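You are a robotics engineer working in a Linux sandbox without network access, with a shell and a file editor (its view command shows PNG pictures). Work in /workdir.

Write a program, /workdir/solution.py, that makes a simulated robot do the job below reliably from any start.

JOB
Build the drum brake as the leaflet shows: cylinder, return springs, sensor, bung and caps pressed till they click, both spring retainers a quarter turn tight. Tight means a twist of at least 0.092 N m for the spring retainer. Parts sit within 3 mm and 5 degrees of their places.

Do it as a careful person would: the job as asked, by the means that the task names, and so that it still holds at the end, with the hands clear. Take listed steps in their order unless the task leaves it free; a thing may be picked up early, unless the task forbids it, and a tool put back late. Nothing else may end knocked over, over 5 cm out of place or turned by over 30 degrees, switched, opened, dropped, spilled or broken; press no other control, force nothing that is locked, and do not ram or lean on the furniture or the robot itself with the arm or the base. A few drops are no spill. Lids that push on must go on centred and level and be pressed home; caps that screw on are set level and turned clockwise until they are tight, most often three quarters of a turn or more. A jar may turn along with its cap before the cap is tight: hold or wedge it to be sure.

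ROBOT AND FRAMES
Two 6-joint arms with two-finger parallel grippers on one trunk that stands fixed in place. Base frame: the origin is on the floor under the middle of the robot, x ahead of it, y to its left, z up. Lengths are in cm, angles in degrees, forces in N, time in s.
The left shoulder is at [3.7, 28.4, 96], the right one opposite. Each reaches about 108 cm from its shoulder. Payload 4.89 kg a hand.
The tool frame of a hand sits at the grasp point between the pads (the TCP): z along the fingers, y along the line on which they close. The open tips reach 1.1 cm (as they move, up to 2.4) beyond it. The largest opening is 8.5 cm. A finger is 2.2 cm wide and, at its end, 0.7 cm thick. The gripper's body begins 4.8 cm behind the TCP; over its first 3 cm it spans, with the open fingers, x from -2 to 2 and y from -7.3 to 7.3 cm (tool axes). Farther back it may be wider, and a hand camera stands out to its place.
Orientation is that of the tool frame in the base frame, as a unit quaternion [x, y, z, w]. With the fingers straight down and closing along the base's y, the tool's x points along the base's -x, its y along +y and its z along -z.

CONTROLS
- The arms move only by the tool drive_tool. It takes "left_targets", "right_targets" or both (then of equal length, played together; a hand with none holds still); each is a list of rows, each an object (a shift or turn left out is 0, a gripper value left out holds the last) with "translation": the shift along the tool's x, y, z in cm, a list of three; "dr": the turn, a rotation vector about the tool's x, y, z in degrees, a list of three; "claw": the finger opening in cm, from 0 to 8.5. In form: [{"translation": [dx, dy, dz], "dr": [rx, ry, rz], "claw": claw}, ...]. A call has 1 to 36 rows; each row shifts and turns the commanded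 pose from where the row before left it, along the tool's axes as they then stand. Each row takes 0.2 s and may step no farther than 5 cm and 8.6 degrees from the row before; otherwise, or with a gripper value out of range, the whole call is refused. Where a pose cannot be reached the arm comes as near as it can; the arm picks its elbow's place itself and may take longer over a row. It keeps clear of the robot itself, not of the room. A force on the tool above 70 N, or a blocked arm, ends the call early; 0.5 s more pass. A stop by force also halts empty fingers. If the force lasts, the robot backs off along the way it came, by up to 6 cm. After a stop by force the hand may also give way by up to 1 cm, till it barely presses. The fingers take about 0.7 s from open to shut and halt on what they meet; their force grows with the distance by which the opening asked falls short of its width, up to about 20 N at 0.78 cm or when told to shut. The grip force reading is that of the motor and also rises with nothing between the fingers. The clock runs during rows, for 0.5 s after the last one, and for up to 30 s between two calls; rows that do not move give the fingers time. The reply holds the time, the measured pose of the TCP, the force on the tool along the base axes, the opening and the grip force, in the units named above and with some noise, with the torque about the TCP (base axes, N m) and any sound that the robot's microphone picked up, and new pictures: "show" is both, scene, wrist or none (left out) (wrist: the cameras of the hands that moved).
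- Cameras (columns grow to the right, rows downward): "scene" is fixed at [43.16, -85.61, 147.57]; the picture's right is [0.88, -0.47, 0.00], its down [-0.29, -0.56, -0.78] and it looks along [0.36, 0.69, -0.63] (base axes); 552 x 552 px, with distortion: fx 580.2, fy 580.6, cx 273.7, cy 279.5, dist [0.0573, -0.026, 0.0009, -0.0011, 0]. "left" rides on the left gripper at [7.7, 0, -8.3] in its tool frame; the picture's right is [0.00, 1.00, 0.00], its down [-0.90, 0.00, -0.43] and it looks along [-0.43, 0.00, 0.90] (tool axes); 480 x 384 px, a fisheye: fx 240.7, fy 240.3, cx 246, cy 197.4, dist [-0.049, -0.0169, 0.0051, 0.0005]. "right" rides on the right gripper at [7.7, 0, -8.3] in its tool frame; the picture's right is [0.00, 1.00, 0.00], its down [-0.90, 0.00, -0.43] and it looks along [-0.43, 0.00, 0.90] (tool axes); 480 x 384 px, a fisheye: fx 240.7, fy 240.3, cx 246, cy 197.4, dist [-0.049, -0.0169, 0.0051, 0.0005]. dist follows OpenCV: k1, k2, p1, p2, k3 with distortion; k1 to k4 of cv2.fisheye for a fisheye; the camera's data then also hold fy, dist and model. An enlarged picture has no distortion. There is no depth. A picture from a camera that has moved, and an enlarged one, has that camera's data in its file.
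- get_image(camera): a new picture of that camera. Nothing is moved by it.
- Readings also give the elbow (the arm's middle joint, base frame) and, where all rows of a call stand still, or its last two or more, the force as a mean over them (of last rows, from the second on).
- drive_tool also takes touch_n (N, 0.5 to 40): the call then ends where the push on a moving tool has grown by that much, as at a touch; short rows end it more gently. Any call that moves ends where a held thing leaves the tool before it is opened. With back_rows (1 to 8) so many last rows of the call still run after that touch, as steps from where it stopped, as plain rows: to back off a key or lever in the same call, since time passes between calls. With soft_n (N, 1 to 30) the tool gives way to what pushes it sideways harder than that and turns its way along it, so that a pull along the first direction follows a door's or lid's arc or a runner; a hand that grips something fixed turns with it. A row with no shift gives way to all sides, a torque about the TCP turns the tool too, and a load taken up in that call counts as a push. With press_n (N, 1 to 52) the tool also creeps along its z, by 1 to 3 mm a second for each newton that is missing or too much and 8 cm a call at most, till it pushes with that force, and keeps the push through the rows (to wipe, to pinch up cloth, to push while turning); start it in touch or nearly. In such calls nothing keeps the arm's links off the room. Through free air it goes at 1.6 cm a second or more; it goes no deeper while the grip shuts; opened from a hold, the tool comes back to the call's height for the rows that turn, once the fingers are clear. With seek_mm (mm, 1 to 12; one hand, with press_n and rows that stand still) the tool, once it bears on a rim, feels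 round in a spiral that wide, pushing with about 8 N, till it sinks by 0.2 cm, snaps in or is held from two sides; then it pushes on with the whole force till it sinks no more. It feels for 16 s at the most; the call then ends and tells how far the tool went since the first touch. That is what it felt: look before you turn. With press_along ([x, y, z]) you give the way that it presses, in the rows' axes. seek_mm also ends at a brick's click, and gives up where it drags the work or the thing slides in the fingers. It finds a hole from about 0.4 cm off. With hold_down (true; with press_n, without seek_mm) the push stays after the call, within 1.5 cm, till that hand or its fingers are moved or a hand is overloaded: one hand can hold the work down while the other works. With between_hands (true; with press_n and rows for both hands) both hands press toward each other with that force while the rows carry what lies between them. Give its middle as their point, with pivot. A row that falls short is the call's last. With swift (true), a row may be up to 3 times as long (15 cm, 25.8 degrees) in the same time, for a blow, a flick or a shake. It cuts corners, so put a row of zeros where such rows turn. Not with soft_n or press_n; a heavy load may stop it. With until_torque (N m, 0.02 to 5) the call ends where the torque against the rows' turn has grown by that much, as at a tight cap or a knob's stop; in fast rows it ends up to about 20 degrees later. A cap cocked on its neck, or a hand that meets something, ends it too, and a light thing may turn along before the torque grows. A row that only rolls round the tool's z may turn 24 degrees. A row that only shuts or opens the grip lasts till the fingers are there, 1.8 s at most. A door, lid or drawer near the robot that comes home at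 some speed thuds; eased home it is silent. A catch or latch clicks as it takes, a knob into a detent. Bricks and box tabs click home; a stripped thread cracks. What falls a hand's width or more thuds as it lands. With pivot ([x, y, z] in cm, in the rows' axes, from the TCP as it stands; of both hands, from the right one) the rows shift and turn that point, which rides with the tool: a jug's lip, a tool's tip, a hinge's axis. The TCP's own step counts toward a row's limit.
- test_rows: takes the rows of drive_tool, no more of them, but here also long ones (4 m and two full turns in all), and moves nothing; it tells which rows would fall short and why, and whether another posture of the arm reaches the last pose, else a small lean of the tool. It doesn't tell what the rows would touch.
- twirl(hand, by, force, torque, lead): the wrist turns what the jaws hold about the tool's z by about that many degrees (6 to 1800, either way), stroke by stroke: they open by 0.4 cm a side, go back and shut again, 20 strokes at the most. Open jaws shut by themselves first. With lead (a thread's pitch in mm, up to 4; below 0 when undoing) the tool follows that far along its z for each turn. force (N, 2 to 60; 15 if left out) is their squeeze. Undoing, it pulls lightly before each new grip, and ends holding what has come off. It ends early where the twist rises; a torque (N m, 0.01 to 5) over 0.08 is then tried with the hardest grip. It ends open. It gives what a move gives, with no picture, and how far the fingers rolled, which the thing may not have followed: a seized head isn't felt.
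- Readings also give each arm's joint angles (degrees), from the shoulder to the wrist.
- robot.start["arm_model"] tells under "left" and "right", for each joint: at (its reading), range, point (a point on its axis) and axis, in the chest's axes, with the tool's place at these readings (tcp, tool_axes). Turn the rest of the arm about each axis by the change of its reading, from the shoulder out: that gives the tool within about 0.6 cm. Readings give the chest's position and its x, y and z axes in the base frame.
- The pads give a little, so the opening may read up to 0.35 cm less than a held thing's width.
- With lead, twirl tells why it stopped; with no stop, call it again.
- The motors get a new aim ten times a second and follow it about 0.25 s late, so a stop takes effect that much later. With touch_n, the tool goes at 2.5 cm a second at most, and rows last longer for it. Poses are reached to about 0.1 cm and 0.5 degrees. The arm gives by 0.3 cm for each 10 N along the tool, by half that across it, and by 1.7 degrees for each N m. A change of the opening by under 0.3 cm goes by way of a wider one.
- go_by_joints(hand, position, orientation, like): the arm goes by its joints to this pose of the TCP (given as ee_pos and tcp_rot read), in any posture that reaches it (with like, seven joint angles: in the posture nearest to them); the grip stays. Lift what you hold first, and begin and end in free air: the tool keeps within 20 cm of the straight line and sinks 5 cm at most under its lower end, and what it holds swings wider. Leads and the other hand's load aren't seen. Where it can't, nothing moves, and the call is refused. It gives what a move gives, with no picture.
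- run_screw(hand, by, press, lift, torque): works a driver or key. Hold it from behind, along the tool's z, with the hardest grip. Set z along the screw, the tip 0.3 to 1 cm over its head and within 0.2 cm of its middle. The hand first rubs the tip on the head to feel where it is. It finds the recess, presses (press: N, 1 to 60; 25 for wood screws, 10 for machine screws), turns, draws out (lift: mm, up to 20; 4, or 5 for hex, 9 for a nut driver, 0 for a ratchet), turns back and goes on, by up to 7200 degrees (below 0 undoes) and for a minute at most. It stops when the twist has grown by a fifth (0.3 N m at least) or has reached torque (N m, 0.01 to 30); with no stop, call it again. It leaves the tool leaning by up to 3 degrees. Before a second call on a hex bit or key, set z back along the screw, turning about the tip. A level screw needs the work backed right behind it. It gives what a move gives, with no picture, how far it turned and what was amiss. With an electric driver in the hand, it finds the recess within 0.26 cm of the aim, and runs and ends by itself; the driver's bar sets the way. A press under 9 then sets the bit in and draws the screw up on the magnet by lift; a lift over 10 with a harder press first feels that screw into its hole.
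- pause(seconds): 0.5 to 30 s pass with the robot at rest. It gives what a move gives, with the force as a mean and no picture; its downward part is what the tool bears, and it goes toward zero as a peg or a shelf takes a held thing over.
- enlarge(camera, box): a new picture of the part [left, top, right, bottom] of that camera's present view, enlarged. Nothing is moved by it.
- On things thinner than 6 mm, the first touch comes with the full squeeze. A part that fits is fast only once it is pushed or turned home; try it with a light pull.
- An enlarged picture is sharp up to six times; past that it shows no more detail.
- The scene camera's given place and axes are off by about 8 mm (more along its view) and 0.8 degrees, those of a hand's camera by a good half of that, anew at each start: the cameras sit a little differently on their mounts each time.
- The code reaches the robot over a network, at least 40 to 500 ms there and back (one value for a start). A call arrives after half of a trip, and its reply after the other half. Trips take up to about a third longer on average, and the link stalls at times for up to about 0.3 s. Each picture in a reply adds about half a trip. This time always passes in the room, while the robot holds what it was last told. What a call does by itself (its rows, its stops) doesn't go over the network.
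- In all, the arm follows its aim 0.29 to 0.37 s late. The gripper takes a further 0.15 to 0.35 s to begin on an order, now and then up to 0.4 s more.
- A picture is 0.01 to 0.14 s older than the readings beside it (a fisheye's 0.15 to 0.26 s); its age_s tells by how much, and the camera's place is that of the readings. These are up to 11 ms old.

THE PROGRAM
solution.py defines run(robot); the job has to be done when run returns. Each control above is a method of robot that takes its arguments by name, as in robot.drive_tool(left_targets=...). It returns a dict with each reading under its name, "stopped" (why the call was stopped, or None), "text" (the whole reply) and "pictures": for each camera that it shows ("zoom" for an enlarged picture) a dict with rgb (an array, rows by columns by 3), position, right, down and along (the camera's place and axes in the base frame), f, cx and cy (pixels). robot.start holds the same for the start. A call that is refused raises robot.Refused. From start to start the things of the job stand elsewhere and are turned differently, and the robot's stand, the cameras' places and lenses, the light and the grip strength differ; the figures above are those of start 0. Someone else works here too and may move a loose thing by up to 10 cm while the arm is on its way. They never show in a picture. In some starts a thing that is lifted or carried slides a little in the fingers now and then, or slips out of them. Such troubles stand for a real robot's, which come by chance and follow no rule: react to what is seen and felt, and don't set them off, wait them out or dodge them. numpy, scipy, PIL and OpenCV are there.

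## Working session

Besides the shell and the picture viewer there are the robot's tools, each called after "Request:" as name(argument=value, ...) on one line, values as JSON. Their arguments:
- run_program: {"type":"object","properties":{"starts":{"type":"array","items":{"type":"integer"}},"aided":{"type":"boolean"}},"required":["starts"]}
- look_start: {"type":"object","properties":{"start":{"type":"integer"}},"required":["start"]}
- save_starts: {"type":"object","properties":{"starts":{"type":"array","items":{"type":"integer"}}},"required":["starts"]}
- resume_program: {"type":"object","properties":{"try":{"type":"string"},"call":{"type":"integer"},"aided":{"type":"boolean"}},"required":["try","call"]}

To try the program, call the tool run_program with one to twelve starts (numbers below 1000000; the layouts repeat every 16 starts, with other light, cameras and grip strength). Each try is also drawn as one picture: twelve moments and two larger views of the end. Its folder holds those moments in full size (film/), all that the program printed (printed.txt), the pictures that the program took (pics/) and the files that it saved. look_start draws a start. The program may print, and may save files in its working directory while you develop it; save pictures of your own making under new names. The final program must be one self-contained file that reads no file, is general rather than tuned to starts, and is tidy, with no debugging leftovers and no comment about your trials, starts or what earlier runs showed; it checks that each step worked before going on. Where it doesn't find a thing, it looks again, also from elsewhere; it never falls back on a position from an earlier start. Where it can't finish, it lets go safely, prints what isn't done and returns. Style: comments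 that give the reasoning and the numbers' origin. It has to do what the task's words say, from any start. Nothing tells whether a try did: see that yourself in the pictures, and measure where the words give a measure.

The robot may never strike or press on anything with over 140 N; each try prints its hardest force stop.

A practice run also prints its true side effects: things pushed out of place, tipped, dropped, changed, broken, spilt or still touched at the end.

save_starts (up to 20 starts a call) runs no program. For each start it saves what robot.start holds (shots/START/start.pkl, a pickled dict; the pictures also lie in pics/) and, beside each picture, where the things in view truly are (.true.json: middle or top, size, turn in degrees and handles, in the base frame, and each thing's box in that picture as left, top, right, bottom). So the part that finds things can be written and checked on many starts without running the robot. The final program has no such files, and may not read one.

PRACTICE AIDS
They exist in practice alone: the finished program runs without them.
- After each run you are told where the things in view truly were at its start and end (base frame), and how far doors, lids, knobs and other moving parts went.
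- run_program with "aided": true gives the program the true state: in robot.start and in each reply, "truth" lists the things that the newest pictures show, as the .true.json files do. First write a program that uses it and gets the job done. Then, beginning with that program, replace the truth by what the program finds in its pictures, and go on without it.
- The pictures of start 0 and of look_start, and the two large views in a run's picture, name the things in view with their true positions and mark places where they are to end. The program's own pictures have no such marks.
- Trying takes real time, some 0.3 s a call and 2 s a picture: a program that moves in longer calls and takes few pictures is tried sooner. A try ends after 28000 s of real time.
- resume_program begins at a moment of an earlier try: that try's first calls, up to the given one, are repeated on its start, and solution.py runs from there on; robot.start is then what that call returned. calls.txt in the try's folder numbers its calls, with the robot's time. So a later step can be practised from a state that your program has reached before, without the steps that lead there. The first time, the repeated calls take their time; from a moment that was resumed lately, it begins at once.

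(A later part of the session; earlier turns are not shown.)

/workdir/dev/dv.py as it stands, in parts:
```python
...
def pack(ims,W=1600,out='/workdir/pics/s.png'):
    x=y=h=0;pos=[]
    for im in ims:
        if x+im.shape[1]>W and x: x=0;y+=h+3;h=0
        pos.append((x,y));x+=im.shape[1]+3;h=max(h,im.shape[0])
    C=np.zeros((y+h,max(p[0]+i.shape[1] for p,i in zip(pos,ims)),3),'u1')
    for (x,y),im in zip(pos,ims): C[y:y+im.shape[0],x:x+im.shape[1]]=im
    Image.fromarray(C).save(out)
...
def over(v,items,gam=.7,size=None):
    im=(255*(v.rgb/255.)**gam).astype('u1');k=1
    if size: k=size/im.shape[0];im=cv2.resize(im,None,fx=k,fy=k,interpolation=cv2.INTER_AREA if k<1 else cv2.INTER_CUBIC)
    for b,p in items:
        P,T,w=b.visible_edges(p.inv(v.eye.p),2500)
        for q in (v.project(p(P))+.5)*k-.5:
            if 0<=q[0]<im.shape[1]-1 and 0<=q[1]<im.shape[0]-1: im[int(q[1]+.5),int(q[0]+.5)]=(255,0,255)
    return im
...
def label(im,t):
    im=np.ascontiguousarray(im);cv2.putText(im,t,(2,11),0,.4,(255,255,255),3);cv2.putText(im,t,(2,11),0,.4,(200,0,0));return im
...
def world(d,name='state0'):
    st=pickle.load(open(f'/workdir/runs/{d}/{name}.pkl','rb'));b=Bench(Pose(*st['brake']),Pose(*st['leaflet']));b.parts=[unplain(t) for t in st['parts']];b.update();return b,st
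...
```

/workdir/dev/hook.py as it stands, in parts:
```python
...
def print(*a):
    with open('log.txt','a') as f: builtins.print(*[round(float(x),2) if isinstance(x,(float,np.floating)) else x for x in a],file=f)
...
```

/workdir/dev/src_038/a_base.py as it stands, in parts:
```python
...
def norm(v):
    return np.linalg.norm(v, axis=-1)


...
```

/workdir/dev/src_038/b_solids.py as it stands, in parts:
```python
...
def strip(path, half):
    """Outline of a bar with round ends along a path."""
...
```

```bash
cd /workdir; ./sm 039 170; grep -H tilts runs/039*/log.txt | cut -c10-250
```

```text
--- runs/039_start64
 sweep 57
 sweep 75
== wheel cylinder 212 513.2 pic 99
 ## 219 528.7 2 (left hand): the held thing left the tool
!! TROUBLE 219 528.7 pic 100 ['inspect', 'park', 'move', 'drive'] [([100.36, 30.14, 80.62]), ([ 90.07, -48.68, 84.14])] truly [[102.8, 29.7, 75.2]]
wheel cylinder: it slipped out of the fingers
 ## 267 649.4 snap 3 (left hand): it sank and bears again, or is held from two sides
== piston 273 660.2 pic 113
 ## 301 730.7 pop None 4.64 0.0
== piston 310 754.9 pic 119
 ## 355 876.1 3 (right hand): it sank and bears again, or is held from two sides
== silver shoe 443 1079.2 pic 148
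 ## 468 1137.3 3 (left hand): it sank and bears again, or is held from two sides
!! TROUBLE 474 1150.1 pic 154 ['check'] [([83.18, 21.29, 91.01]), ([ 58.01, -55.99, 103.76])] truly [[80.1, 5.3, 79.5]]
silver shoe: it does not sit right
 ## 501 1218.6 pop 3 (left hand): it sank and bears again, or is held from two sides
== strut 518 1266.7 pic 162
 ## 540 1320.2 pop 3 (left hand): it sank and bears again, or is held from two sides
== red return spring 550 1342.7 pic 168
 ## 592 1460.1 pop, snap None 0.0 1.56
 ## 593 1461.4 pop None 0.0 1.56
!! TROUBLE 593 1461.4 pic 174 [] [([85.42, -1.25, 84.64]), ([ 57.64, -55.97, 103.85])] truly [[86.1, -1.0, 79.6]]
red return spring: it did not click
 ## 619 1528.5 3 (right hand): it sank and bears again, or is held from two sides
 ## 634 1568.2 pop, snap None 0.02 1.56
== green return spring 652 1615.1 pic 182
 ## 671 1666.2 snap, pop None 1.15 8.51
 ## 672 1668.2 pop None 3.11 8.51
 ## 677 1680.6 pop None 0.01 8.51
!! TROUBLE 677 1680.6 pic 186 [] [([73.87, -1.07, 85.29]), ([ 57.83, -55.64, 104.16])] truly [[73.9, -1.0, 79.6]]
green return spring: it did not click
 sweep 204
 ## 778 1923.2 pop None 3.13 8.51
 ## 803 1988.5 pop None 0.0 0.01
 ## 806 1995.0 pop None 0.0 0.01
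 ## 817 2016.2 pop, snap None 0.0 0.01
 ## 818 2017.6 pop None 0.0 0.01
 ## 834 2062.1 pop None 0.0 0.01
== spring retainer 889 2189.5 pic 242
 ## 909 2233.6 pop None 8.52 2.02
 ## 931 2278.8 pop None 0.02 0.0
 ## 935 2287.3 pop None 0.02 0.0
== pawl 989 2399.2 pic 254
!! TROUBLE 995 2412.8 pic 255 ['pick', 'move', 'drive'] [([ 57.94, 56.03, 104.11]), ([ 89.04, -38.54, 80.5 ])] truly [[89.3, -36.3, 75.3]]
pawl: it slipped out of the fingers
 ## 997 2413.8 1 (right hand): the held thing left the tool
 ## 1039 2524.2 3 (left hand): it sank and bears again, or is held from two sides
== lever 1045 2535.2 pic 268
 ## 1050 2547.6 1 (right hand): the held thing left the tool
== pivot cap 1093 2657.2 pic 280
 pawl 0.6 [ 1.26 0.49 -1.05]
The brake is built.
== END 1126 2735.6 cpu 167.26 MB 288
--- runs/039_start65
== blue shoe 286 746.4 pic 95
 ## 308 809.0 3 (right hand): it sank and bears again, or is held from two sides
== red return spring 376 979.6 pic 116
!! TROUBLE 382 996.0 pic 117 ['pick', 'move', 'drive'] [([68.54, 35.69, 80.98]), ([ 57.78, -56.17, 103.98])] truly [[67.8, 40.4, 74.5]]
red return spring: it slipped out of the fingers
 ## 384 997.0 1 (left hand): the held thing left the tool
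== pivot cap 701 1795.8 pic 194
 pawl 0.67 [ 1.02 0.54 -0.26]
The brake is built.
== END 734 1869.5 cpu 116.78 MB 280
--- runs/039_start66
== blue shoe 300 834.0 pic 98
 ## 322 903.4 3 (right hand): it sank and bears again, or is held from two sides
== pivot cap 667 1817.9 pic 179
 pawl 0.7 [ 4.64 2.68 -0.99]
!! TROUBLE 695 1884.4 pic 185 [] [([ 57.81, 56.29, 103.7 ]), ([84.23, 4.95, 89.43])] truly [[85.4, -14.5, 81.1], [85.3, 2.4, 81.1]]
pivot cap: the pawl under it is not flat
 ## 707 1914.5 pop None 1.48 3.49
 ## 731 1967.1 pop None 3.47 8.51
 ## 735 1979.0 pop None 0.0 8.51
!! TROUBLE 735 1979.0 pic 191 [] [([85.25, 2.32, 86.84]), ([ 57.99, -56.25, 103.73])] truly [[85.4, -14.5, 81.1], [85.3, 2.3, 81.1]]
pivot cap: it did not click
 ## 746 2004.0 pop None 1.46 8.51
 ## 764 2048.3 pop None 3.52 8.51
 ## 769 2062.2 pop None 0.01 8.51
!! TROUBLE 769 2062.2 pic 197 [] [([85.18, 2.32, 86.55]), ([ 57.91, -55.86, 103.88])] truly [[85.4, -14.5, 81.1], [85.3, 2.3, 81.1]]
pivot cap: it did not click
 ## 780 2087.2 pop None 1.49 8.51
 pawl 0.64 [2.14 0.2 0.4 ]
The brake is built.
== END 810 2159.9 cpu 111.31 MB 277
--- runs/039_start67
== red return spring 376 934.7 pic 120
!! TROUBLE 381 945.0 pic 121 ['pick', 'take'] [([97.58, 47.74, 77.56]), ([ 58.03, -56.12, 104.15])] truly [[102.5, 36.7, 74.8]]
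red return spring: the jaws shut to 0.0 cm instead of 1.0
== pivot cap 661 1598.2 pic 188
 pawl 0.64 [ 0.58 0.93 -0.9 ]
The brake is built.
== END 694 1674.3 cpu 115.95 MB 279
--- runs/039_start68
== piston 199 549.8 pic 77
 ## 205 565.4 8 (left hand): the held thing left the tool
!! TROUBLE 205 565.4 pic 78 ['pick', 'move', 'drive'] [([73.28, 38.37, 79.49]), ([ 58.09, -56.01, 104.16])] truly [[89.3, -8.3, 79.1], [74.2, 37.9, 75.2]]
piston: it slipped out of the fingers
 ## 259 715.9 pop None 0.0 4.65
== silver shoe 342 936.9 pic 109
 ## 363 1007.0 pop None 8.49 4.71
== strut 378 1048.1 pic 115
 ## 400 1112.9 3 (left hand): it sank and bears again, or is held from two sides
== red return spring 406 1125.1 pic 121
 ## 413 1144.2 17 (left hand): the held thing left the tool
!! TROUBLE 413 1144.2 pic 122 ['inspect', 'travel', 'move', 'drive'] [([82.89, 14.06, 87.24]), ([ 57.71, -56.13, 104.16])] truly [[86.1, 10.7, 74.8]]
red return spring: it slipped out of the fingers
== pivot cap 745 2057.6 pic 197
 ## 768 2115.2 pop None 8.53 3.5
 ## 773 2127.7 pop None 8.53 0.0
!! TROUBLE 773 2127.7 pic 201 [] [([ 58.13, 56.24, 103.97]), ([85.11, -2.58, 86.42])] truly [[85.3, -19.5, 81.1], [85.3, -2.7, 81.1]]
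pivot cap: it did not click
 ## 801 2193.1 pop None 8.53 3.48
 ## 806 2207.3 pop None 8.53 0.0
!! TROUBLE 806 2207.3 pic 207 [] [([ 58.36, 56.09, 103.82]), ([85.24, -2.74, 86.52])] truly [[85.3, -19.5, 81.1], [85.3, -2.7, 81.1]]
pivot cap: it did not click
 pawl 0.66 [ 4.5 2.55 -0.3 ]
!! TROUBLE 859 2316.2 pic 215 [] [([ 57.93, 55.89, 103.84]), ([86.51, -1.02, 89.51])] truly [[85.2, -2.6, 81.1]]
pivot cap: the pawl under it is not flat
 ## 870 2338.1 pop None 8.53 1.47
 pawl 0.65 [3.39 1.36 0.05]
The brake is built.
== END 898 2404.8 cpu 124.5 MB 285
--- runs/039_start69
== wheel cylinder 135 411.6 pic 63
 ## 156 476.2 3 (left hand): it sank and bears again, or is held from two sides
== pivot cap 689 2027.1 pic 186
 pawl 0.67 [ 1.21 0.75 -0. ]
The brake is built.
== END 720 2111.0 cpu 112.16 MB 276
--- runs/039_start70
== bung 227 647.6 pic 81
!! TROUBLE 229 653.2 pic 82 ['pick'] [([ 58.02, 56.08, 103.79]), ([ 99.1 , -37.54, 81.78])] truly []
bung: it is not where it was seen
== spring retainer 457 1269.5 pic 142
 -0.04 -0.05 -0.03 -0.01 0.01 0.01 0.01 -0.06 -0.03 -0.04 -0.1 -0.08 -0.08 -0.07 -0.08 -0.11 -0.08 -0.09]
!! TROUBLE 523 1379.2 pic 146 ['bring', 'tighten'] [([ 57.98, 56.11, 104.17]), ([79.69, 7.89, 84.08])] truly [[60.9, -39.9, 74.4], [79.7, 8.2, 82.0]]
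spring retainer: it did not get tight
!! TROUBLE 537 1417.7 pic 149 ['pick'] [([79.74, 8.19, 84.05]), ([ 58.32, -56.23, 103.92])] truly [[60.9, -39.9, 74.4], [79.7, 8.2, 82.0]]
spring retainer: it did not come free
!! TROUBLE 550 1442.6 pic 152 ['pick'] [([79.78, 8.19, 84.07]), ([ 58.32, -56.24, 103.91])] truly [[60.9, -39.9, 74.4], [79.7, 8.2, 82.0]]
spring retainer: it did not come free
!! TROUBLE 563 1465.1 pic 155 ['pick'] [([79.46, 8.09, 84.05]), ([ 58.31, -56.24, 103.92])] truly [[60.9, -39.9, 74.4], [79.7, 8.2, 82.0]]
spring retainer: it did not come free
 sweep 179
!! TROUBLE 679 1750.5 pic 208 ['pick'] [([79.67, 8.24, 84.02]), ([ 58.09, -55.92, 104. ])] truly [[60.9, -39.9, 74.4], [79.7, 8.2, 82.0]]
spring retainer: it did not come free
 sweep 230
!! TROUBLE 794 2033.8 pic 261 ['pick'] [([79.72, 8.19, 84.02]), ([ 87.48, -50.52, 83.09])] truly [[60.9, -39.9, 74.4], [79.7, 8.2, 82.0]]
spring retainer: it did not come free
 sweep 281
!! TROUBLE 916 2335.8 pic 316 ['pick'] [([79.69, 8.21, 84.07]), ([ 57.78, -56.03, 103.9 ])] truly [[60.9, -39.9, 74.4], [79.7, 8.2, 82.0]]
spring retainer: it did not come free
 sweep 340
!! TROUBLE 1047 2657.8 pic 375 ['pick'] [([79.71, 8.23, 84.08]), ([91.02, -7.61, 87.14])] truly [[60.9, -39.9, 74.4], [79.7, 8.2, 82.0]]
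spring retainer: it did not come free
 sweep 395
!! TROUBLE 1165 2954.1 pic 428 ['pick'] [([79.68, 8.16, 84.1 ]), ([ 58.28, -56.27, 103.94])] truly [[60.9, -39.9, 74.4], [79.7, 8.2, 82.0]]
spring retainer: it did not come free
 sweep 452
!! TROUBLE 1282 3235.5 pic 481 ['pick'] [([79.6 , 8.45, 84.05]), ([ 58.08, -56.1 , 103.93])] truly [[60.9, -39.9, 74.4], [79.7, 8.2, 82.0]]
spring retainer: it did not come free
Stopped: the spring retainer could not be fitted. Not fitted: spring retainer, spring retainer, pawl, lever, pivot cap, pivot cap.
== END 1287 3246.1 cpu 267.07 MB 283
--- runs/039_start72
== pivot cap 674 1989.3 pic 186
 pawl 0.64 [ 0.59 0.97 -1.55]
The brake is built.
== END 709 2081.6 cpu 109.87 MB 277
start64/log.txt:   tilts [('e piston', 16), ('e piston', 130), ('ake shoe', 1), ('er strut', 2), ('n spring', 1), ('ter pawl', 2), ('cylinder', 8), ('n spring', 1), ('ivot cap', 1)]
start65/log.txt:   tilts [('e piston', 3), ('e piston', 13), ('ter pawl', 1)]
start66/log.txt:   tilts [('e piston', 12), ('e piston', 3), ('ter pawl', 1)]
start67/log.txt:   tilts [('e piston', 19), ('e piston', 8), ('ter pawl', 1)]
start68/log.txt:   tilts [('e piston', 11), ('e piston', 3), ('ter pawl', 3), ('ivot cap', 1)]
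start69/log.txt:   tilts [('e piston', 6), ('e piston', 4), ('ter pawl', 1)]
start70/log.txt:   tilts [('e piston', 5), ('e piston', 27), ('ter pawl', 11)]
start72/log.txt:   tilts [('e piston', 13), ('e piston', 11), ('er strut', 180), ('ter pawl', 1), ('ivot cap', 1)]
```

```bash
cd /workdir; sed -n '/== wheel/,/== green/p' runs/039_start64/log.txt | grep -v -E "slid|step seat" | sed 's/  */ /g; s/stopped in row//' | cut -c1-150
```

```text
== wheel cylinder 212 513.2 pic 99
 pre left [ 0.27 -0.05 -0.96] 4.69 0.0 0.72 1.0 0.02 0.38
 ## 219 528.7  2 (left hand): the held thing left the tool; the commanded pose is now the measured one 0.0 8.51
!! TROUBLE 219 528.7 pic 100 ['inspect', 'park', 'move', 'drive'] [array([100.36, 30.14, 80.62]), array([ 90.07, -48.68, 84.14])] truly [[102.8, 29.7,
wheel cylinder: it slipped out of the fingers
 follow 100 wheel cy 0.68 -> wheel cy 0.6 [102.77 29.7 75.19] 0.15
 pre left [ 0.39 -0.07 -0.92] 7.24 0.0 0.74 0.99 0.09 0.1
 insp 0.6 0.5 0.9 [ 0.01 0.06 -0.07] [-0.29 -1.87 -0.5 ] w 5.18
 step set down
 follow 105 wheel cy 0.6 -> wheel cy 0.67 [73.02 21.02 75.2 ] 0.18
 pre left [ 0.65 -0.39 -0.65] 7.23 0.0 0.62 0.99 0.04 0.15
 insp 0.58 0.39 0.91 [-0.07 -0.1 -0.02] [ 0.24 -3.6 -0.31] w 5.2
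 down [-0. -0.11 0.67] [1.1 1. 0.7] 
 p6 [ 0.02 -0.09 0.66] [0.1 0.4 4.3] 
 p12 [ 0.04 -0.09 0.65] [-1.2 2.4 10.4] 
 ## 267 649.4 snap  3 (left hand): it sank and bears again, or is held from two sides; the commanded pose is now th 5.2 8.51
 seek [-0.03 -0.01 -0.03] [1.2 0.8 1.2] CLICK
 check 0.81 [-0.01 0.02 -0.03] [ 1.67 0.11 -0. ]
== piston 273 660.2 pic 113
 pre left [ 0.15 -0.3 -0.94] 4.64 0.0 0.86 1.0 0.03 0.24
 insp 0.72 0.67 0.99 [-0.08 -0.03 0.02] [-2.05 0.03 -0.41] w 2.56
 steady [-0.11 -0.17 -0.15] [ 1.3 0.5 24.9]
 down [0.04 1.61 0.07] [-0.3 -1.1 -3.2] 
 p6 [0.05 1.09 0.08] [-0.9 1.1 -5.8] 
 p6 [0.03 0.66 0.07] [ 0.5 2.7 -5.1] 
 p6 [0.05 0.24 0.06] [-0.6 2.4 -5.1] 
 ## 301 730.7 pop None 4.64 0.0
 check 0.38 [-0.1 0.04 -0.14] [-1.41 2.52 0. ]
 ## 309 753.5 snap  11 (left hand): the force on the tool changed by as much as was asked; the commanded pose now l 0.0 0.0
== piston 310 754.9 pic 119
 pre left [ 0.06 0.05 -1. ] 4.54 0.0 0.88 1.0 0.05 0.16
 insp 0.74 0.65 0.91 [-0.02 -0.01 0.06] [ 3.24 0.85 -0.42] w 2.54
 step set down
 follow 122 piston 0.82 -> piston 0.86 [70.69 19.03 75.24] 0.18
 pre right [ 0.28 0.18 -0.94] 4.61 0.0 0.86 1.0 0.06 0.06
 insp 0.77 0.75 0.99 [-0.06 0.08 0. ] [-0.85 -0.15 0.46] w 2.57
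 steady [-0.04 -0.01 -0.13] [ 0.2 -0.2 25.6]
 down [ 0.08 -2.3 0.03] [-0.2 0.4 1.5] 
 p6 [ 0.11 -1.73 0.02] [-1.2 -1.2 2. ] 
 p6 [ 0.11 -1.7 0.02] [-3.2 -4.9 1.1] 
 ## 355 876.1  3 (right hand): it sank and bears again, or is held from two sides; the commanded pose is now t 0.0 2.57
 seek [-0.06 0.03 0. ] [ 1.3 -0.6 -1.7] 
 check 0.71 [ 0.13 -0.03 0.05] [2.15 1.18 0. ]
== bung 364 895.2 pic 130
 pre right [-0. -0.01 -1. ] 3.33 0.0 0.7 1.0 0.06 0.01
 insp 0.59 0.48 0.69 [-0.01 -0.07 0.02] [ 1.81 -0.54 0.09] w 1.32
 down [-0.03 -0.04 0.57] [1. 0.9 0.6] 
 p6 [-0.01 -0.03 0.39] [1.1 1.4 4.9] 
 ## 383 942.7 snap None 8.53 1.32
 p12 [0.01 0.01 0.01] [-0.7 -1.6 8.4] CLICK
 check 0.7 [-0. -0.02 0.04] [ 2.1 1.36 -0. ]
== sensor 389 954.0 pic 136
 pre left [ 0. 0. -1.] 3.63 0.0 0.83 1.0 0.06 0.03
 insp 0.62 0.5 0.94 [-0.02 0.1 -0.02] [-0.21 -0.29 -0.12] w 1.62
 down [0.06 0.01 0.17] [0.3 0.2 2.9] 
 ## 412 1004.7 snap None 1.62 8.51
 p6 [ 0.04 -0.02 0.06] [-2.5 -1.4 7.5] CLICK
 check 0.78 [-0.02 0.02 0.05] [ 0.12 -0.2 -0. ]
== blue shoe 418 1015.5 pic 142
 pre right [ 0. -0. -1.] 6.02 0.0 0.63 0.92 0.02 0.13
 insp 0.53 0.45 0.78 [ 0.03 -0.08 0.21] [-0.49 1.45 0.76] w 4.66
 down [-0.04 0.02 2.3 ] [ 0.5 0.4 -3.4] 
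 p6 [-0.03 -0.02 1.48] [ 4.1 0.7 -1. ] 
 p6 [-0.01 0.03 0.83] [ 3.8 -1.3 -3.3] 
 p6 [-0.05 -0.01 0.12] [ 3.4 -0.8 -2.7] 
 check 0.68 [-0.06 -0.06 0.03] [-0.31 0.23 0.43]
== silver shoe 443 1079.2 pic 148
 pre left [-0. 0. -1.] 4.19 0.0 0.63 0.87 0.06 0.07
 insp 0.48 0.4 0.77 [ 0.08 -0.01 0.02] [ 0.29 -0.15 0.81] w 0.66
 down [-0.03 -0.1 2.68] [-0.9 0.1 -3.3] 
 p6 [-0.04 -0.11 2.07] [-4.4 1.3 -1.7] 
 p6 [-0.04 -0.11 1.62] [-4.1 1.6 -1.9] 
 p6 [-0.07 -0.09 1.4 ] [-6. 2.7 0. ] 
 ## 468 1137.3  3 (left hand): it sank and bears again, or is held from two sides; the commanded pose is now th 0.63 8.47
 seek [-0.3 0.02 0.15] [-1.3 0.1 0. ] 
 check 0.72 [-0.01 0.05 0.32] [ 1.84 -2.62 -0.57]
!! TROUBLE 474 1150.1 pic 154 ['check'] [array([83.18, 21.29, 91.01]), array([ 58.01, -55.99, 103.76])] truly [[80.1, 5.3, 79.5]]
silver shoe: it does not sit right
 follow 154 silver s 0.66 -> silver s 0.68 [80.07 5.28 79.55] 1.0
 pre left [ 0.03 -0.05 -1. ] 5.99 0.0 0.64 0.99 0.04 0.18
 insp 0.54 0.47 0.77 [ 0.05 -0.07 -0. ] [ 0.77 -0.21 0.06] w 4.68
 down [-0.01 0. 3.17] [-1.7 0.6 -2.5] 
 p6 [-0.04 0.01 2.58] [-2.4 -3.4 -1.9] 
 p6 [-0.04 -0.02 1.99] [-2. -2.3 -2.6] 
 p6 [-0.03 0.01 1.27] [-2. -2.9 -2. ] 
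 p6 [-0.05 0. 0.57] [-2.8 -3.2 -1.7] 
 ## 501 1218.6 pop  3 (left hand): it sank and bears again, or is held from two sides; the commanded pose is now th 4.68 8.47
 seek [-0.07 0.07 0.19] [-0.4 -0.5 -1.1] 
 check 0.67 [-0.06 -0.02 0.18] [ 1.22 -1.88 -1.02]
 top sensor 8 [-0.01 0.05 0.04] False
 top sensor 16 [-0.02 0.05 0.03] False
 ## 517 1265.4 snap None 0.01 0.0
 top wheel cylinder 8 [ 0.35 -0.03 0.1 ] True
== strut 518 1266.7 pic 162
 pre left [-0.03 0. -1. ] 2.99 0.0 0.74 1.0 0.03 0.07
 insp 0.59 0.57 0.69 [-0.04 -0.12 -0.04] [-0.82 -0.21 0.05] w 0.93
 down [-0.08 -0.05 0.38] [ 0.4 -0.2 1.3] 
 p6 [-0.07 -0.05 0.3 ] [-0.7 -0.4 5.1] 
 ## 540 1320.2 pop  3 (left hand): it sank and bears again, or is held from two sides; the commanded pose is now th 0.93 8.5
 seek [-0.17 0.17 0.02] [0.8 1. 1.5] 
 check 0.67 [-0.18 -0.13 0.05] [ 1.86 0.33 -0.49]
 ## 549 1341.2 snap None 0.0 8.5
 top wheel cylinder 8 [-0.01 -0.28 -0.02] True
== red return spring 550 1342.7 pic 168
 pre left [ 0.04 -0.01 -1. ] 3.07 0.0 0.83 1.0 0.03 0.09
 insp 0.61 0.53 0.74 [-0.02 0.04 -0. ] [2.61 0.01 0.01] w 1.09
 step hand over
 insp 0.63 0.59 0.84 [ 0.04 -0.1 0.05] [ 8.1 -0.12 -2.16] w 1.12
 down [ 0.02 -0.09 0.43] [0.2 0. 0.5] 
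 p6 [ 0.03 -0.06 0.24] [-0.3 -0.5 5.9] 
 p12 [ 0.05 -0.07 0.11] [-1.1 1.2 11.1] 
 top red return spring 8 [ 0.05 -0.08 0.39] False
 ## 592 1460.1 pop, snap None 0.0 1.56
 top red return spring 16 [-0.03 -0.04 0.15] True
 ## 593 1461.4 pop None 0.0 1.56
!! TROUBLE 593 1461.4 pic 174 [] [array([85.42, -1.25, 84.64]), array([ 57.64, -55.97, 103.85])] truly [[86.1, -1.0, 79.6]]
red return spring: it did not click
 follow 174 red retu 0.73 -> red retu 0.62 [86.28 -0.96 79.63] 0.88
 pre right [ 0.23 0. -0.97] 1.56 0.0 0.5 0.93 0.03 0.09
 insp 0.52 0.47 0.77 [-0.06 -0.04 -0.03] [ 5.57 -0.01 0.15] w 1.16
 down [ 0.01 -0.02 0.82] [ 0.1 -0.1 0.5] 
 p6 [ 0.03 -0.02 0.8 ] [-1. -0.1 4.4] 
 p12 [0.04 0. 0.78] [-2.1 -1.5 11.5] 
 ## 619 1528.5  3 (right hand): it sank and bears again, or is held from two sides; the commanded pose is now t 8.52 1.08
 seek [-0.11 0.02 0.08] [3. 0.3 1.6] 
 ## 625 1547.6 snap None 0.02 1.56
 top red return spring 8 [-0.17 -0.05 0.13] True
 check 0.53 [-0. 0.01 0.05] [-2.25 0.25 -0.11]
 top wheel cylinder 8 [-0.2 -0.01 0.39] False
 ## 634 1568.2 pop, snap None 0.02 1.56
 top wheel cylinder 16 [-0.33 -0.2 -0.08] True
 top wheel cylinder 8 [-0.05 0.03 0.02] False
 top wheel cylinder 16 [-0.06 0.05 0.01] False
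 top sensor 8 [ 0.15 -0.07 0.02] False
 top sensor 16 [ 0.15 -0.06 0.01] False
 top bung 8 [-0.24 -0.02 -0.02] False
 top bung 16 [-0.24 -0.02 -0.05] False
== green return spring 652 1615.1 pic 182
```

```bash
cd /workdir; sed -n '/== spring ret/,/sweep 179/p' runs/039_start70/log.txt | sed 's/  */ /g; s/stopped in row//' | cut -c1-250 | head -24; echo; grep -h -A1 "twist" runs/03[189]*/log.txt | grep -v -E "^--|check|TROUBLE" | sed 's/  */ /g; s/0\.0/./g' | cut -c1-170
```

```text
== spring retainer 457 1269.5 pic 142
 pre right [-0.01 0. -1. ] 4.02 0.0 0.75 1.0 0.02 0.01
 insp 0.65 0.61 1.0 [-0.04 -0.05 0.03] [-0.12 -0.68 0.2 ] w 2.0
 step seat
 slid 0.0 0.68 0.71
 down [ 0.01 -0.03 0.26] [-0.1 -0.9 0.5] 
 p6 [ 0.01 -0.03 0.25] [-1.2 -1.4 5.2] 
 twist [ 0.08 0.06 0.09 0.09 0.09 0.1 0.09 0.14 0.12 0.06 0.07 0.05 0.05 0.02 0.08 -0.09 -0.05 -0.07 0.04 0.01 0.03 0.06 0.02 -0. -0.01 0.02 -0.03 -0.02 -0.09 0.01 -0.01
 -0.04 -0.05 -0.03 -0.01 0.01 0.01 0.01 -0.06 -0.03 -0.04 -0.1 -0.08 -0.08 -0.07 -0.08 -0.11 -0.08 -0.09]
!! TROUBLE 523 1379.2 pic 146 ['bring', 'tighten'] [array([ 57.98, 56.11, 104.17]), array([79.69, 7.89, 84.08])] truly [[60.9, -39.9, 74.4], [79.7, 8.2, 82.0]]
spring retainer: it did not get tight
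 follow 146 spring r 0.77 -> spring r 0.74 [79.69 8.21 82.09] 1.0
 pre left [-0.01 0.01 -1. ] 3.93 0.0 0.67 0.98 0.02 0.0
!! TROUBLE 537 1417.7 pic 149 ['pick'] [array([79.74, 8.19, 84.05]), array([ 58.32, -56.23, 103.92])] truly [[60.9, -39.9, 74.4], [79.7, 8.2, 82.0]]
spring retainer: it did not come free
 follow 149 spring r 0.74 -> spring r 0.73 [79.72 8.21 82.05] 1.0
 pre left [ 0. 0. -1.] 3.92 0.0 0.71 0.97 0.04 0.01
!! TROUBLE 550 1442.6 pic 152 ['pick'] [array([79.78, 8.19, 84.07]), array([ 58.32, -56.24, 103.91])] truly [[60.9, -39.9, 74.4], [79.7, 8.2, 82.0]]
spring retainer: it did not come free
 follow 152 spring r 0.73 -> spring r 0.73 [79.71 8.23 82.01] 1.0
 pre left [ 0. -0.01 -1. ] 3.94 0.0 0.72 0.98 0.02 0.01
!! TROUBLE 563 1465.1 pic 155 ['pick'] [array([79.46, 8.09, 84.05]), array([ 58.31, -56.24, 103.92])] truly [[60.9, -39.9, 74.4], [79.7, 8.2, 82.0]]
spring retainer: it did not come free
 follow 155 spring r 0.73 -> spring r 0.49 [79.7 8.24 82.04] 1.0

 twist [ .5 .5 -0. -.5 .4 .3 .2 .6 0.1 .1 .7 .6 0.12 0.1 0.15]
 twist [.4 .6 .4 .8 .8 .7 .7 0.12 0.11 0.1 0.18]
 twist [.6 .5 .9 0.1 .7 0.1 .8 0.1 .8 0.22]
 twist [.7 .6 0.1 .5 0.12 .9 .8 0.11 0.19]
 twist [ .5 .5 .4 .7 .8 .3 .5 .7 .4 0.1 0.1 -.1 0.13 0.19 0.19]
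 twist [.6 .8 .8 .9 .9 0.11 0.13 0.1 0.15]
 twist [.6 .9 .7 0.1 0.11 0.1 .7 0.1 .2 0.25]
 twist [.6 .8 .7 .6 .9 0.13 .7 0.12 0.1 0.22]
 twist [.4 .5 .7 .7 .7 0.11 .8 .7 0.11 0.13 0.27]
 twist [ .1 .1 .5 .5 .7 .8 .9 .3 .2 -.2 -.1 .7 .9 0.12 0.12 0.12 0.1 0.1 0.13 0.19]
 twist [ .4 .5 .6 .4 .7 .4 .6 .2 -.4 .7 0.12 0.14 0.13]
 twist [ .9 0.1 .5 .9 0.1 .8 .6 0.1 .9 .3 -.5 .7 0.13 -.2 .9 .7 -.1 0.21 0.3 ]
 twist [-.3 .3 .5 0. .2 .5 .8 .5 .9 0.1 .5 0.1 .8 0.11 0.11 0.11 0.17]
 twist [.1 .5 .4 .4 .7 .6 .7 .7 .9 0.13 .7 0.11 .9 0.13 0.15]
 twist [.2 .9 .8 .8 .8 .5 0.13 .8 0.26]
 twist [.5 .6 .4 .8 .9 0.1 0.13 0.13 .8 0.25]
 twist [.8 .5 .8 0.11 0.11 0.12 0.1 0.11 0.13 0.25]
 twist [-.1 -0. .3 0. .4 .2 .2 .7 .5 0.13 .6 .8 .4 0.1 0.11 0.21]
 twist [.4 .4 .8 .6 .4 0.1 0.12 0.12 0.32]
 twist [.3 .4 .6 .3 .6 .5 .9 0.1 .9 .9 0.11 0.14 0.16]
 twist [.2 .7 .8 0.13 .9 0.11 .9 0.34]
 twist [.7 .6 .8 .8 .6 .7 0.11 .8 0.1 .8 0.14 .7 0.23]
 twist [.5 .5 .8 .9 .8 0.1 0.11 0.1 0.2 ]
 twist [.8 .5 0.12 0.1 .8 .6 .9 0.23]
 twist [.6 .7 .9 .8 .8 0.13 .6 .7 0.11 0.22]
 twist [ .2 .5 .8 -.1 .3 .1 .5 .6 .9 0.1 0.12 .9 .8 0.11 0.12 0.23]
 twist [.9 .2 .3 .5 .4 .7 .8 .9 .8 .9 0.1 0.1 .9 0.15 0.18]
 twist [ .7 .6 -.1 .7 .4 .9 0.1 .3 0.1 .9 0.1 .9 .9 0.19]
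 twist [.5 .7 .9 .9 .9 0.13 .9 0.1 0.12 0.13 0.12]
 twist [ .7 .6 0.11 .8 .7 .9 .8 0.12 .8 .9 0.14 0.13 .9 -.1 -0. -.2 -0. .6 0.14 0.21]
 twist [.8 .8 0.1 0.14 0.1 0.13]
 twist [.3 .5 .3 .3 .3 .6 0.11 .8 0.11 0.12 .3 0.2 0.31]
 twist [.4 .7 .8 0.11 .8 .9 0.1 .6 0.17 0.24]
 twist [.3 .9 0.11 0.1 .9 0.11 .8 0.11 0.21]
 twist [.4 .2 .5 .5 .5 .1 .5 .7 0.1 0.11 0.12 0.12 0.11 0.12 0.1 0.19]
 twist [ .3 0.1 .3 -.3 .9 0.1 .9 .9 .8 0.14 0.26]
 twist [.1 .5 .6 .7 .2 .6 .8 .5 0.16 .9 0.21]
 twist [.6 .4 .9 0.14 .9 0.11 .6 .5 0.1 0.14 0.19]
 twist [0.11 .8 .5 .5 .7 .2 .7 .8 .9 0.21]
 twist [.8 .9 0.13 .8 .9 .8 .8 .8 0.12 0.21]
 twist [ .2 .2 0. -.1 .6 .6 .9 .8 .8 .2 .7 0.11 0.15 0.1 ]
 twist [.2 .6 .7 .5 .5 .4 .3 .7 .7 .6 .6 .9 0.16 0.14]
 twist [ .8 .6 .9 .9 .9 0.1 .9 0.14 0.12 .6 .7 .5 .5 .2 .8 -.9 -.5 -.7 .4 .1 .3 .6 .2 -0. -.1 .2 -.3 -.2 -.9 .1 -.1
 -.4 -.5 -.3 -.1 .1 .1 .1 -.6 -.3 -.4 -0.1 -.8 -.8 -.7 -.8 -0.11 -.8 -.9]
 twist [-0. .7 .6 .7 .4 .7 .8 .9 0.13 0.1 0.13 0.16]
 twist [.2 .4 .9 .9 .7 0.11 .9 .8 0.13 0.13 0.1 0.23]
```

```bash
cd /workdir; grep -l twirl runs/*/calls.txt | head; sed -n '290,310p' runs/039_start64/calls.txt | cut -c1-260; ls runs/039_start64/11[3-9]*; ./dv <<'E'
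import re,collections
D=collections.defaultdict(list)
for f in sorted(glob.glob('/workdir/runs/03[189]*/log.txt')):
    k=None
    for l in open(f):
        if l.startswith('== '): k=re.sub(r' \d.*','',l[3:].strip())
        if l.startswith('  check'):
            D[k].append([float(x) for x in re.findall(r'-?\d+\.?\d*',l)])
for k,v in D.items():
    v=np.array(v);print(k[:12].ljust(12),len(v),'score',np.sort(v[:,0])[:3],np.median(v[:,0]).round(2),'z',np.sort(v[:,3])[[0,len(v)//2,-3,-2,-1]],'xy',np.sort(norm(v[:,1:3]))[-2:],'ang',np.sort(norm(v[:,4:]))[-3:].round(1))
E
```

```text
runs/019_start0/calls.txt
290 711.3 s drive_tool
291 712.7 s drive_tool
292 714.4 s drive_tool
293 715.3 s drive_tool
294 716.2 s drive_tool
295 718.1 s drive_tool
296 719.9 s drive_tool
297 721.6 s drive_tool
298 723.3 s drive_tool
299 725.8 s drive_tool
300 728.8 s drive_tool
301 730.7 s drive_tool
302 734.2 s drive_tool
303 738.8 s drive_tool
304 742.0 s drive_tool
305 742.1 s enlarge
306 747.3 s drive_tool
307 747.5 s enlarge
308 750.3 s drive_tool
309 753.5 s drive_tool
310 754.9 s drive_tool
runs/039_start64/113_piston_pick_left.pkl
runs/039_start64/114_piston_inspect_left.pkl
runs/039_start64/115_piston_inspect_right.pkl
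runs/039_start64/116_piston_bring_left.pkl
runs/039_start64/117_piston_views_of_left.pkl
runs/039_start64/118_piston_views_of_left.pkl
runs/039_start64/119_piston_pick_left.pkl
wheel cylind 24 score [0.67 0.73 0.73] 0.75 z [-0.1  -0.04 -0.   -0.   -0.  ] xy [0.073 0.081] ang [4.9 6.2 6.6]
piston       48 score [0.38 0.65 0.66] 0.73 z [-0.14  0.05  0.12  0.15  0.21] xy [0.117 0.133] ang [2.9 2.9 2.9]
bung         24 score [0.65 0.66 0.7 ] 0.79 z [-0.03  0.02  0.04  0.06  0.09] xy [0.058 0.058] ang [2.  2.5 3.8]
sensor       23 score [0.71 0.71 0.72] 0.77 z [0.02 0.06 0.08 0.08 0.09] xy [0.042 0.045] ang [0.3 0.3 0.3]
blue shoe    23 score [0.65 0.67 0.68] 0.72 z [-0.06 -0.    0.02  0.02  0.03] xy [0.12  0.128] ang [0.6 0.6 0.6]
silver shoe  24 score [0.64 0.64 0.65] 0.7 z [-0.06  0.01  0.05  0.18  0.32] xy [0.094 0.1  ] ang [0.8 2.5 3.3]
strut        23 score [0.6  0.64 0.65] 0.67 z [-0.05  0.04  0.06  0.06  0.07] xy [0.171 0.222] ang [2.2 2.2 2.8]
red return s 23 score [0.45 0.46 0.47] 0.49 z [0.   0.04 0.09 0.09 0.13] xy [0.051 0.054] ang [2.3 2.3 3.5]
green return 23 score [0.37 0.39 0.39] 0.43 z [-0.04  0.05  0.08  0.09  0.12] xy [0.054 0.061] ang [3.9 4.1 5.7]
hold-down sp 46 score [0.66 0.67 0.69] 0.74 z [-0.03  0.01  0.05  0.06  0.18] xy [0.102 0.104] ang [2.5 2.8 3.2]
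spring retai 44 score [0.66 0.66 0.66] 0.7 z [-0.01  0.03  0.07  0.08  0.09] xy [0.063 0.063] ang [0.6 0.7 0.7]
pawl         22 score [0.59 0.6  0.61] 0.66 z [-0.12 -0.09 -0.06 -0.05  0.03] xy [0.151 0.191] ang [5.1 5.3 5.4]
lever        22 score [0.53 0.54 0.55] 0.6 z [-0.03  0.05  0.09  0.11  0.19] xy [0.124 0.144] ang [6.8 7.6 8.6]
pivot cap    44 score [0.65 0.68 0.69] 0.8 z [-0.06  0.01  0.11  0.12  0.15] xy [0.135 0.182] ang [1.5 1.6 1.6]
```

```bash
cd /workdir; sed -n 1,108p dev/dv.py | grep -n "^def " ; sed -n '/def over/,/^def [a-z]*(/p' dev/dv.py | head -20; grep -A8 "^def pack" dev/dv.py; grep -A8 "^def crop" dev/dv.py
```

```text
12:def lv(f,s=0):
16:def grid(v,o,ex,ey,xr,yr,s,step=1,gam=.7):
24:def pack(ims,W=1600,out='/workdir/pics/s.png'):
32:def sdir(s): return glob.glob(f'/workdir/runs/00[89]_start{s}')[0]
33:def mosaic0(s,res=8):
40:def over(v,items,gam=.7,size=None):
49:def dimfit(text,cases,rounds=4,reach=.12,step=.1,most=500,fixed=False,prior=.15):
80:def truth(s):
82:def lw(f):
84:def lws(pat): return [lw(f) for f in sorted(glob.glob('/workdir/runs/'+pat+'.pkl'))]
85:def tops(s):
90:def crop(v,items,c,r,size=200,gam=.7):
95:def label(im,t):
97:def scene(s):
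105:def sub(f,a,b):
def over(v,items,gam=.7,size=None):
    im=(255*(v.rgb/255.)**gam).astype('u1');k=1
    if size: k=size/im.shape[0];im=cv2.resize(im,None,fx=k,fy=k,interpolation=cv2.INTER_AREA if k<1 else cv2.INTER_CUBIC)
    for b,p in items:
        P,T,w=b.visible_edges(p.inv(v.eye.p),2500)
        for q in (v.project(p(P))+.5)*k-.5:
            if 0<=q[0]<im.shape[1]-1 and 0<=q[1]<im.shape[0]-1: im[int(q[1]+.5),int(q[0]+.5)]=(255,0,255)
    return im
import re
def dimfit(text,cases,rounds=4,reach=.12,step=.1,most=500,fixed=False,prior=.15):
def pack(ims,W=1600,out='/workdir/pics/s.png'):
    x=y=h=0;pos=[]
    for im in ims:
        if x+im.shape[1]>W and x: x=0;y+=h+3;h=0
        pos.append((x,y));x+=im.shape[1]+3;h=max(h,im.shape[0])
    C=np.zeros((y+h,max(p[0]+i.shape[1] for p,i in zip(pos,ims)),3),'u1')
    for (x,y),im in zip(pos,ims): C[y:y+im.shape[0],x:x+im.shape[1]]=im
    Image.fromarray(C).save(out)
def sdir(s): return glob.glob(f'/workdir/runs/00[89]_start{s}')[0]
def crop(v,items,c,r,size=200,gam=.7):
    uv=v.project(c);h=r/v.pixel_size(c);k=size/(2*h)
    w=View(dict(f=v.f[0]*k,cx=(v.c[0]-uv[0])*k+size/2,cy=(v.c[1]-uv[1])*k+size/2),v.eye)
    w.rgb=cv2.warpAffine(v.rgb,np.array([[k,0,size/2-uv[0]*k],[0,k,size/2-uv[1]*k]]),(size,size),flags=cv2.INTER_CUBIC)
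    return over(w,items,gam)
def label(im,t):
    im=np.ascontiguousarray(im);cv2.putText(im,t,(2,11),0,.4,(255,255,255),3);cv2.putText(im,t,(2,11),0,.4,(200,0,0));return im
def scene(s):
    vs,B=tops(s)
```

```bash
cd /workdir; cat runs/019_start0/log.txt | cut -c1-220 | tail -30; ./dv <<'E'
bench,st=world('039_start64','state273')
ims=[]
for v in lws('039_start64/11[678]_*')+lws('039_start64/12[89]_*')+lws('039_start64/15[23]_*'):
    ims.append(label(over(v,[(PISTON.body,bench.brake@PISTON.seats[0])] if v.name[:3] in('117','118') else [],size=380),v.name))
pack(ims)
E
```

```text
p [79.67  8.18 84.28] -90.33 1.95 19.8 [-1.3 -0.6  6.7] [0.   0.02 0.  ] [] None [(array([79.7,  8.2, 82.2]), 90.0)]
t [79.68  8.17 84.24] -104.95 1.95 19.8 [-1.5 -1.   4.4] [-0.05  0.02  0.03] [] None [(array([79.7,  8.2, 82.2]), 76.0)]
t [79.69  8.18 84.19] -119.9 1.95 19.7 [ 0.  -1.3  5.2] [ 0.   -0.01  0.03] [] None [(array([79.7,  8.2, 82.1]), 61.0)]
t [79.69  8.2  84.16] -134.82 1.95 19.6 [-0.3 -1.7  5.2] [-0.01  0.   -0.03] [] None [(array([79.7,  8.2, 82.1]), 46.0)]
0.05 [79.67  8.19 84.07] -140.59 2.98 0.0 [ 0.3  0.  -0.5] [-0.02 -0.01  0.  ] [('fingers rolled', 28.0), ('strokes', 2)] the twist at the wrist rose to the torque asked for [(array([79.7,  8.2, 82. ]), 8.0)]
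0.1 [79.69  8.2  84.05] -145.92 3.03 0.0 [ 0.   0.  -0.1] [-0.01 -0.03  0.01] [('fingers rolled', 38.0), ('strokes', 2)] the twist at the wrist rose to the torque asked for [(array([79.7,  8.2, 82. ]), 1.0)]
ce: [-0.16, 0.25, 0.08]
right_torque: [-0.01, -0.03, 0.01]
right_gripper_width: 3.03
right_gripper_force: 0.0
right_joint angles: [25.7, 67.1, 0.0, 29.2, 96.5, 90.4, -8.3]
right_elbow: [40.99, -24.21, 112.4]
chest position: [-0.01, 0.0, 96.01]
chest axes: [[1.0, 0.0, 0.0], [0.0, 1.0, 0.0], [0.0, 0.0, 1.0]]
fingers rolled: 38.0
strokes: 2
stopped: the twist at the wrist rose to the torque asked for
0.13 [79.68  8.25 83.96] 111.35 2.97 0.1 [-0.1  0.1 -0.7] [-0.01  0.01  0.  ] [('fingers rolled', 90.0), ('strokes', 3)] None [(array([79.7,  8.2, 82. ]), 1.0)]
0.16 [79.68  8.26 83.96] 104.79 2.97 0.1 [ 0.4  0.3 -0.6] [ 0.01 -0.04  0.02] [('fingers rolled', 0.0), ('strokes', 2)] the twist at the wrist rose to the torque asked for [(array([79.7,  8.2, 82. ]), 1.0)]
0.2 [79.69  8.22 83.93] 75.05 2.97 0.0 [-0.7 -0.6 -0.6] [ 0.01 -0.05  0.  ] [('fingers rolled', 90.0), ('strokes', 2)] None [(array([79.7,  8.2, 82. ]), 1.0)]
0.25 [79.72  8.17 83.88] 104.7 2.97 0.0 [0.1 0.1 0. ] [-0.01  0.03 -0.01] [('fingers rolled', 90.0), ('strokes', 2)] None [(array([79.7,  8.2, 82. ]), 1.0)]
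0.3 [79.73  8.24 83.83] 75.21 2.97 0.1 [ 0.4 -0.2 -0.3] [-0.03  0.    0.01] [('fingers rolled', 90.0), ('strokes', 2)] None [(array([79.7,  8.2, 82. ]), 1.0)]
0.4 [79.72  8.16 83.84] 105.36 2.97 0.1 [-0.4  0.1 -0.4] [ 0.05 -0.02 -0.01] [('fingers rolled', 90.0), ('strokes', 2)] None [(array([79.7,  8.2, 82. ]), 1.0)]
0.6 [79.7  8.2 83.8] 75.46 2.97 0.1 [ 0.4 -0.3 -0.5] [-0.02  0.02  0.  ] [('fingers rolled', 90.0), ('strokes', 2)] None [(array([79.7,  8.2, 82. ]), 1.0)]
```

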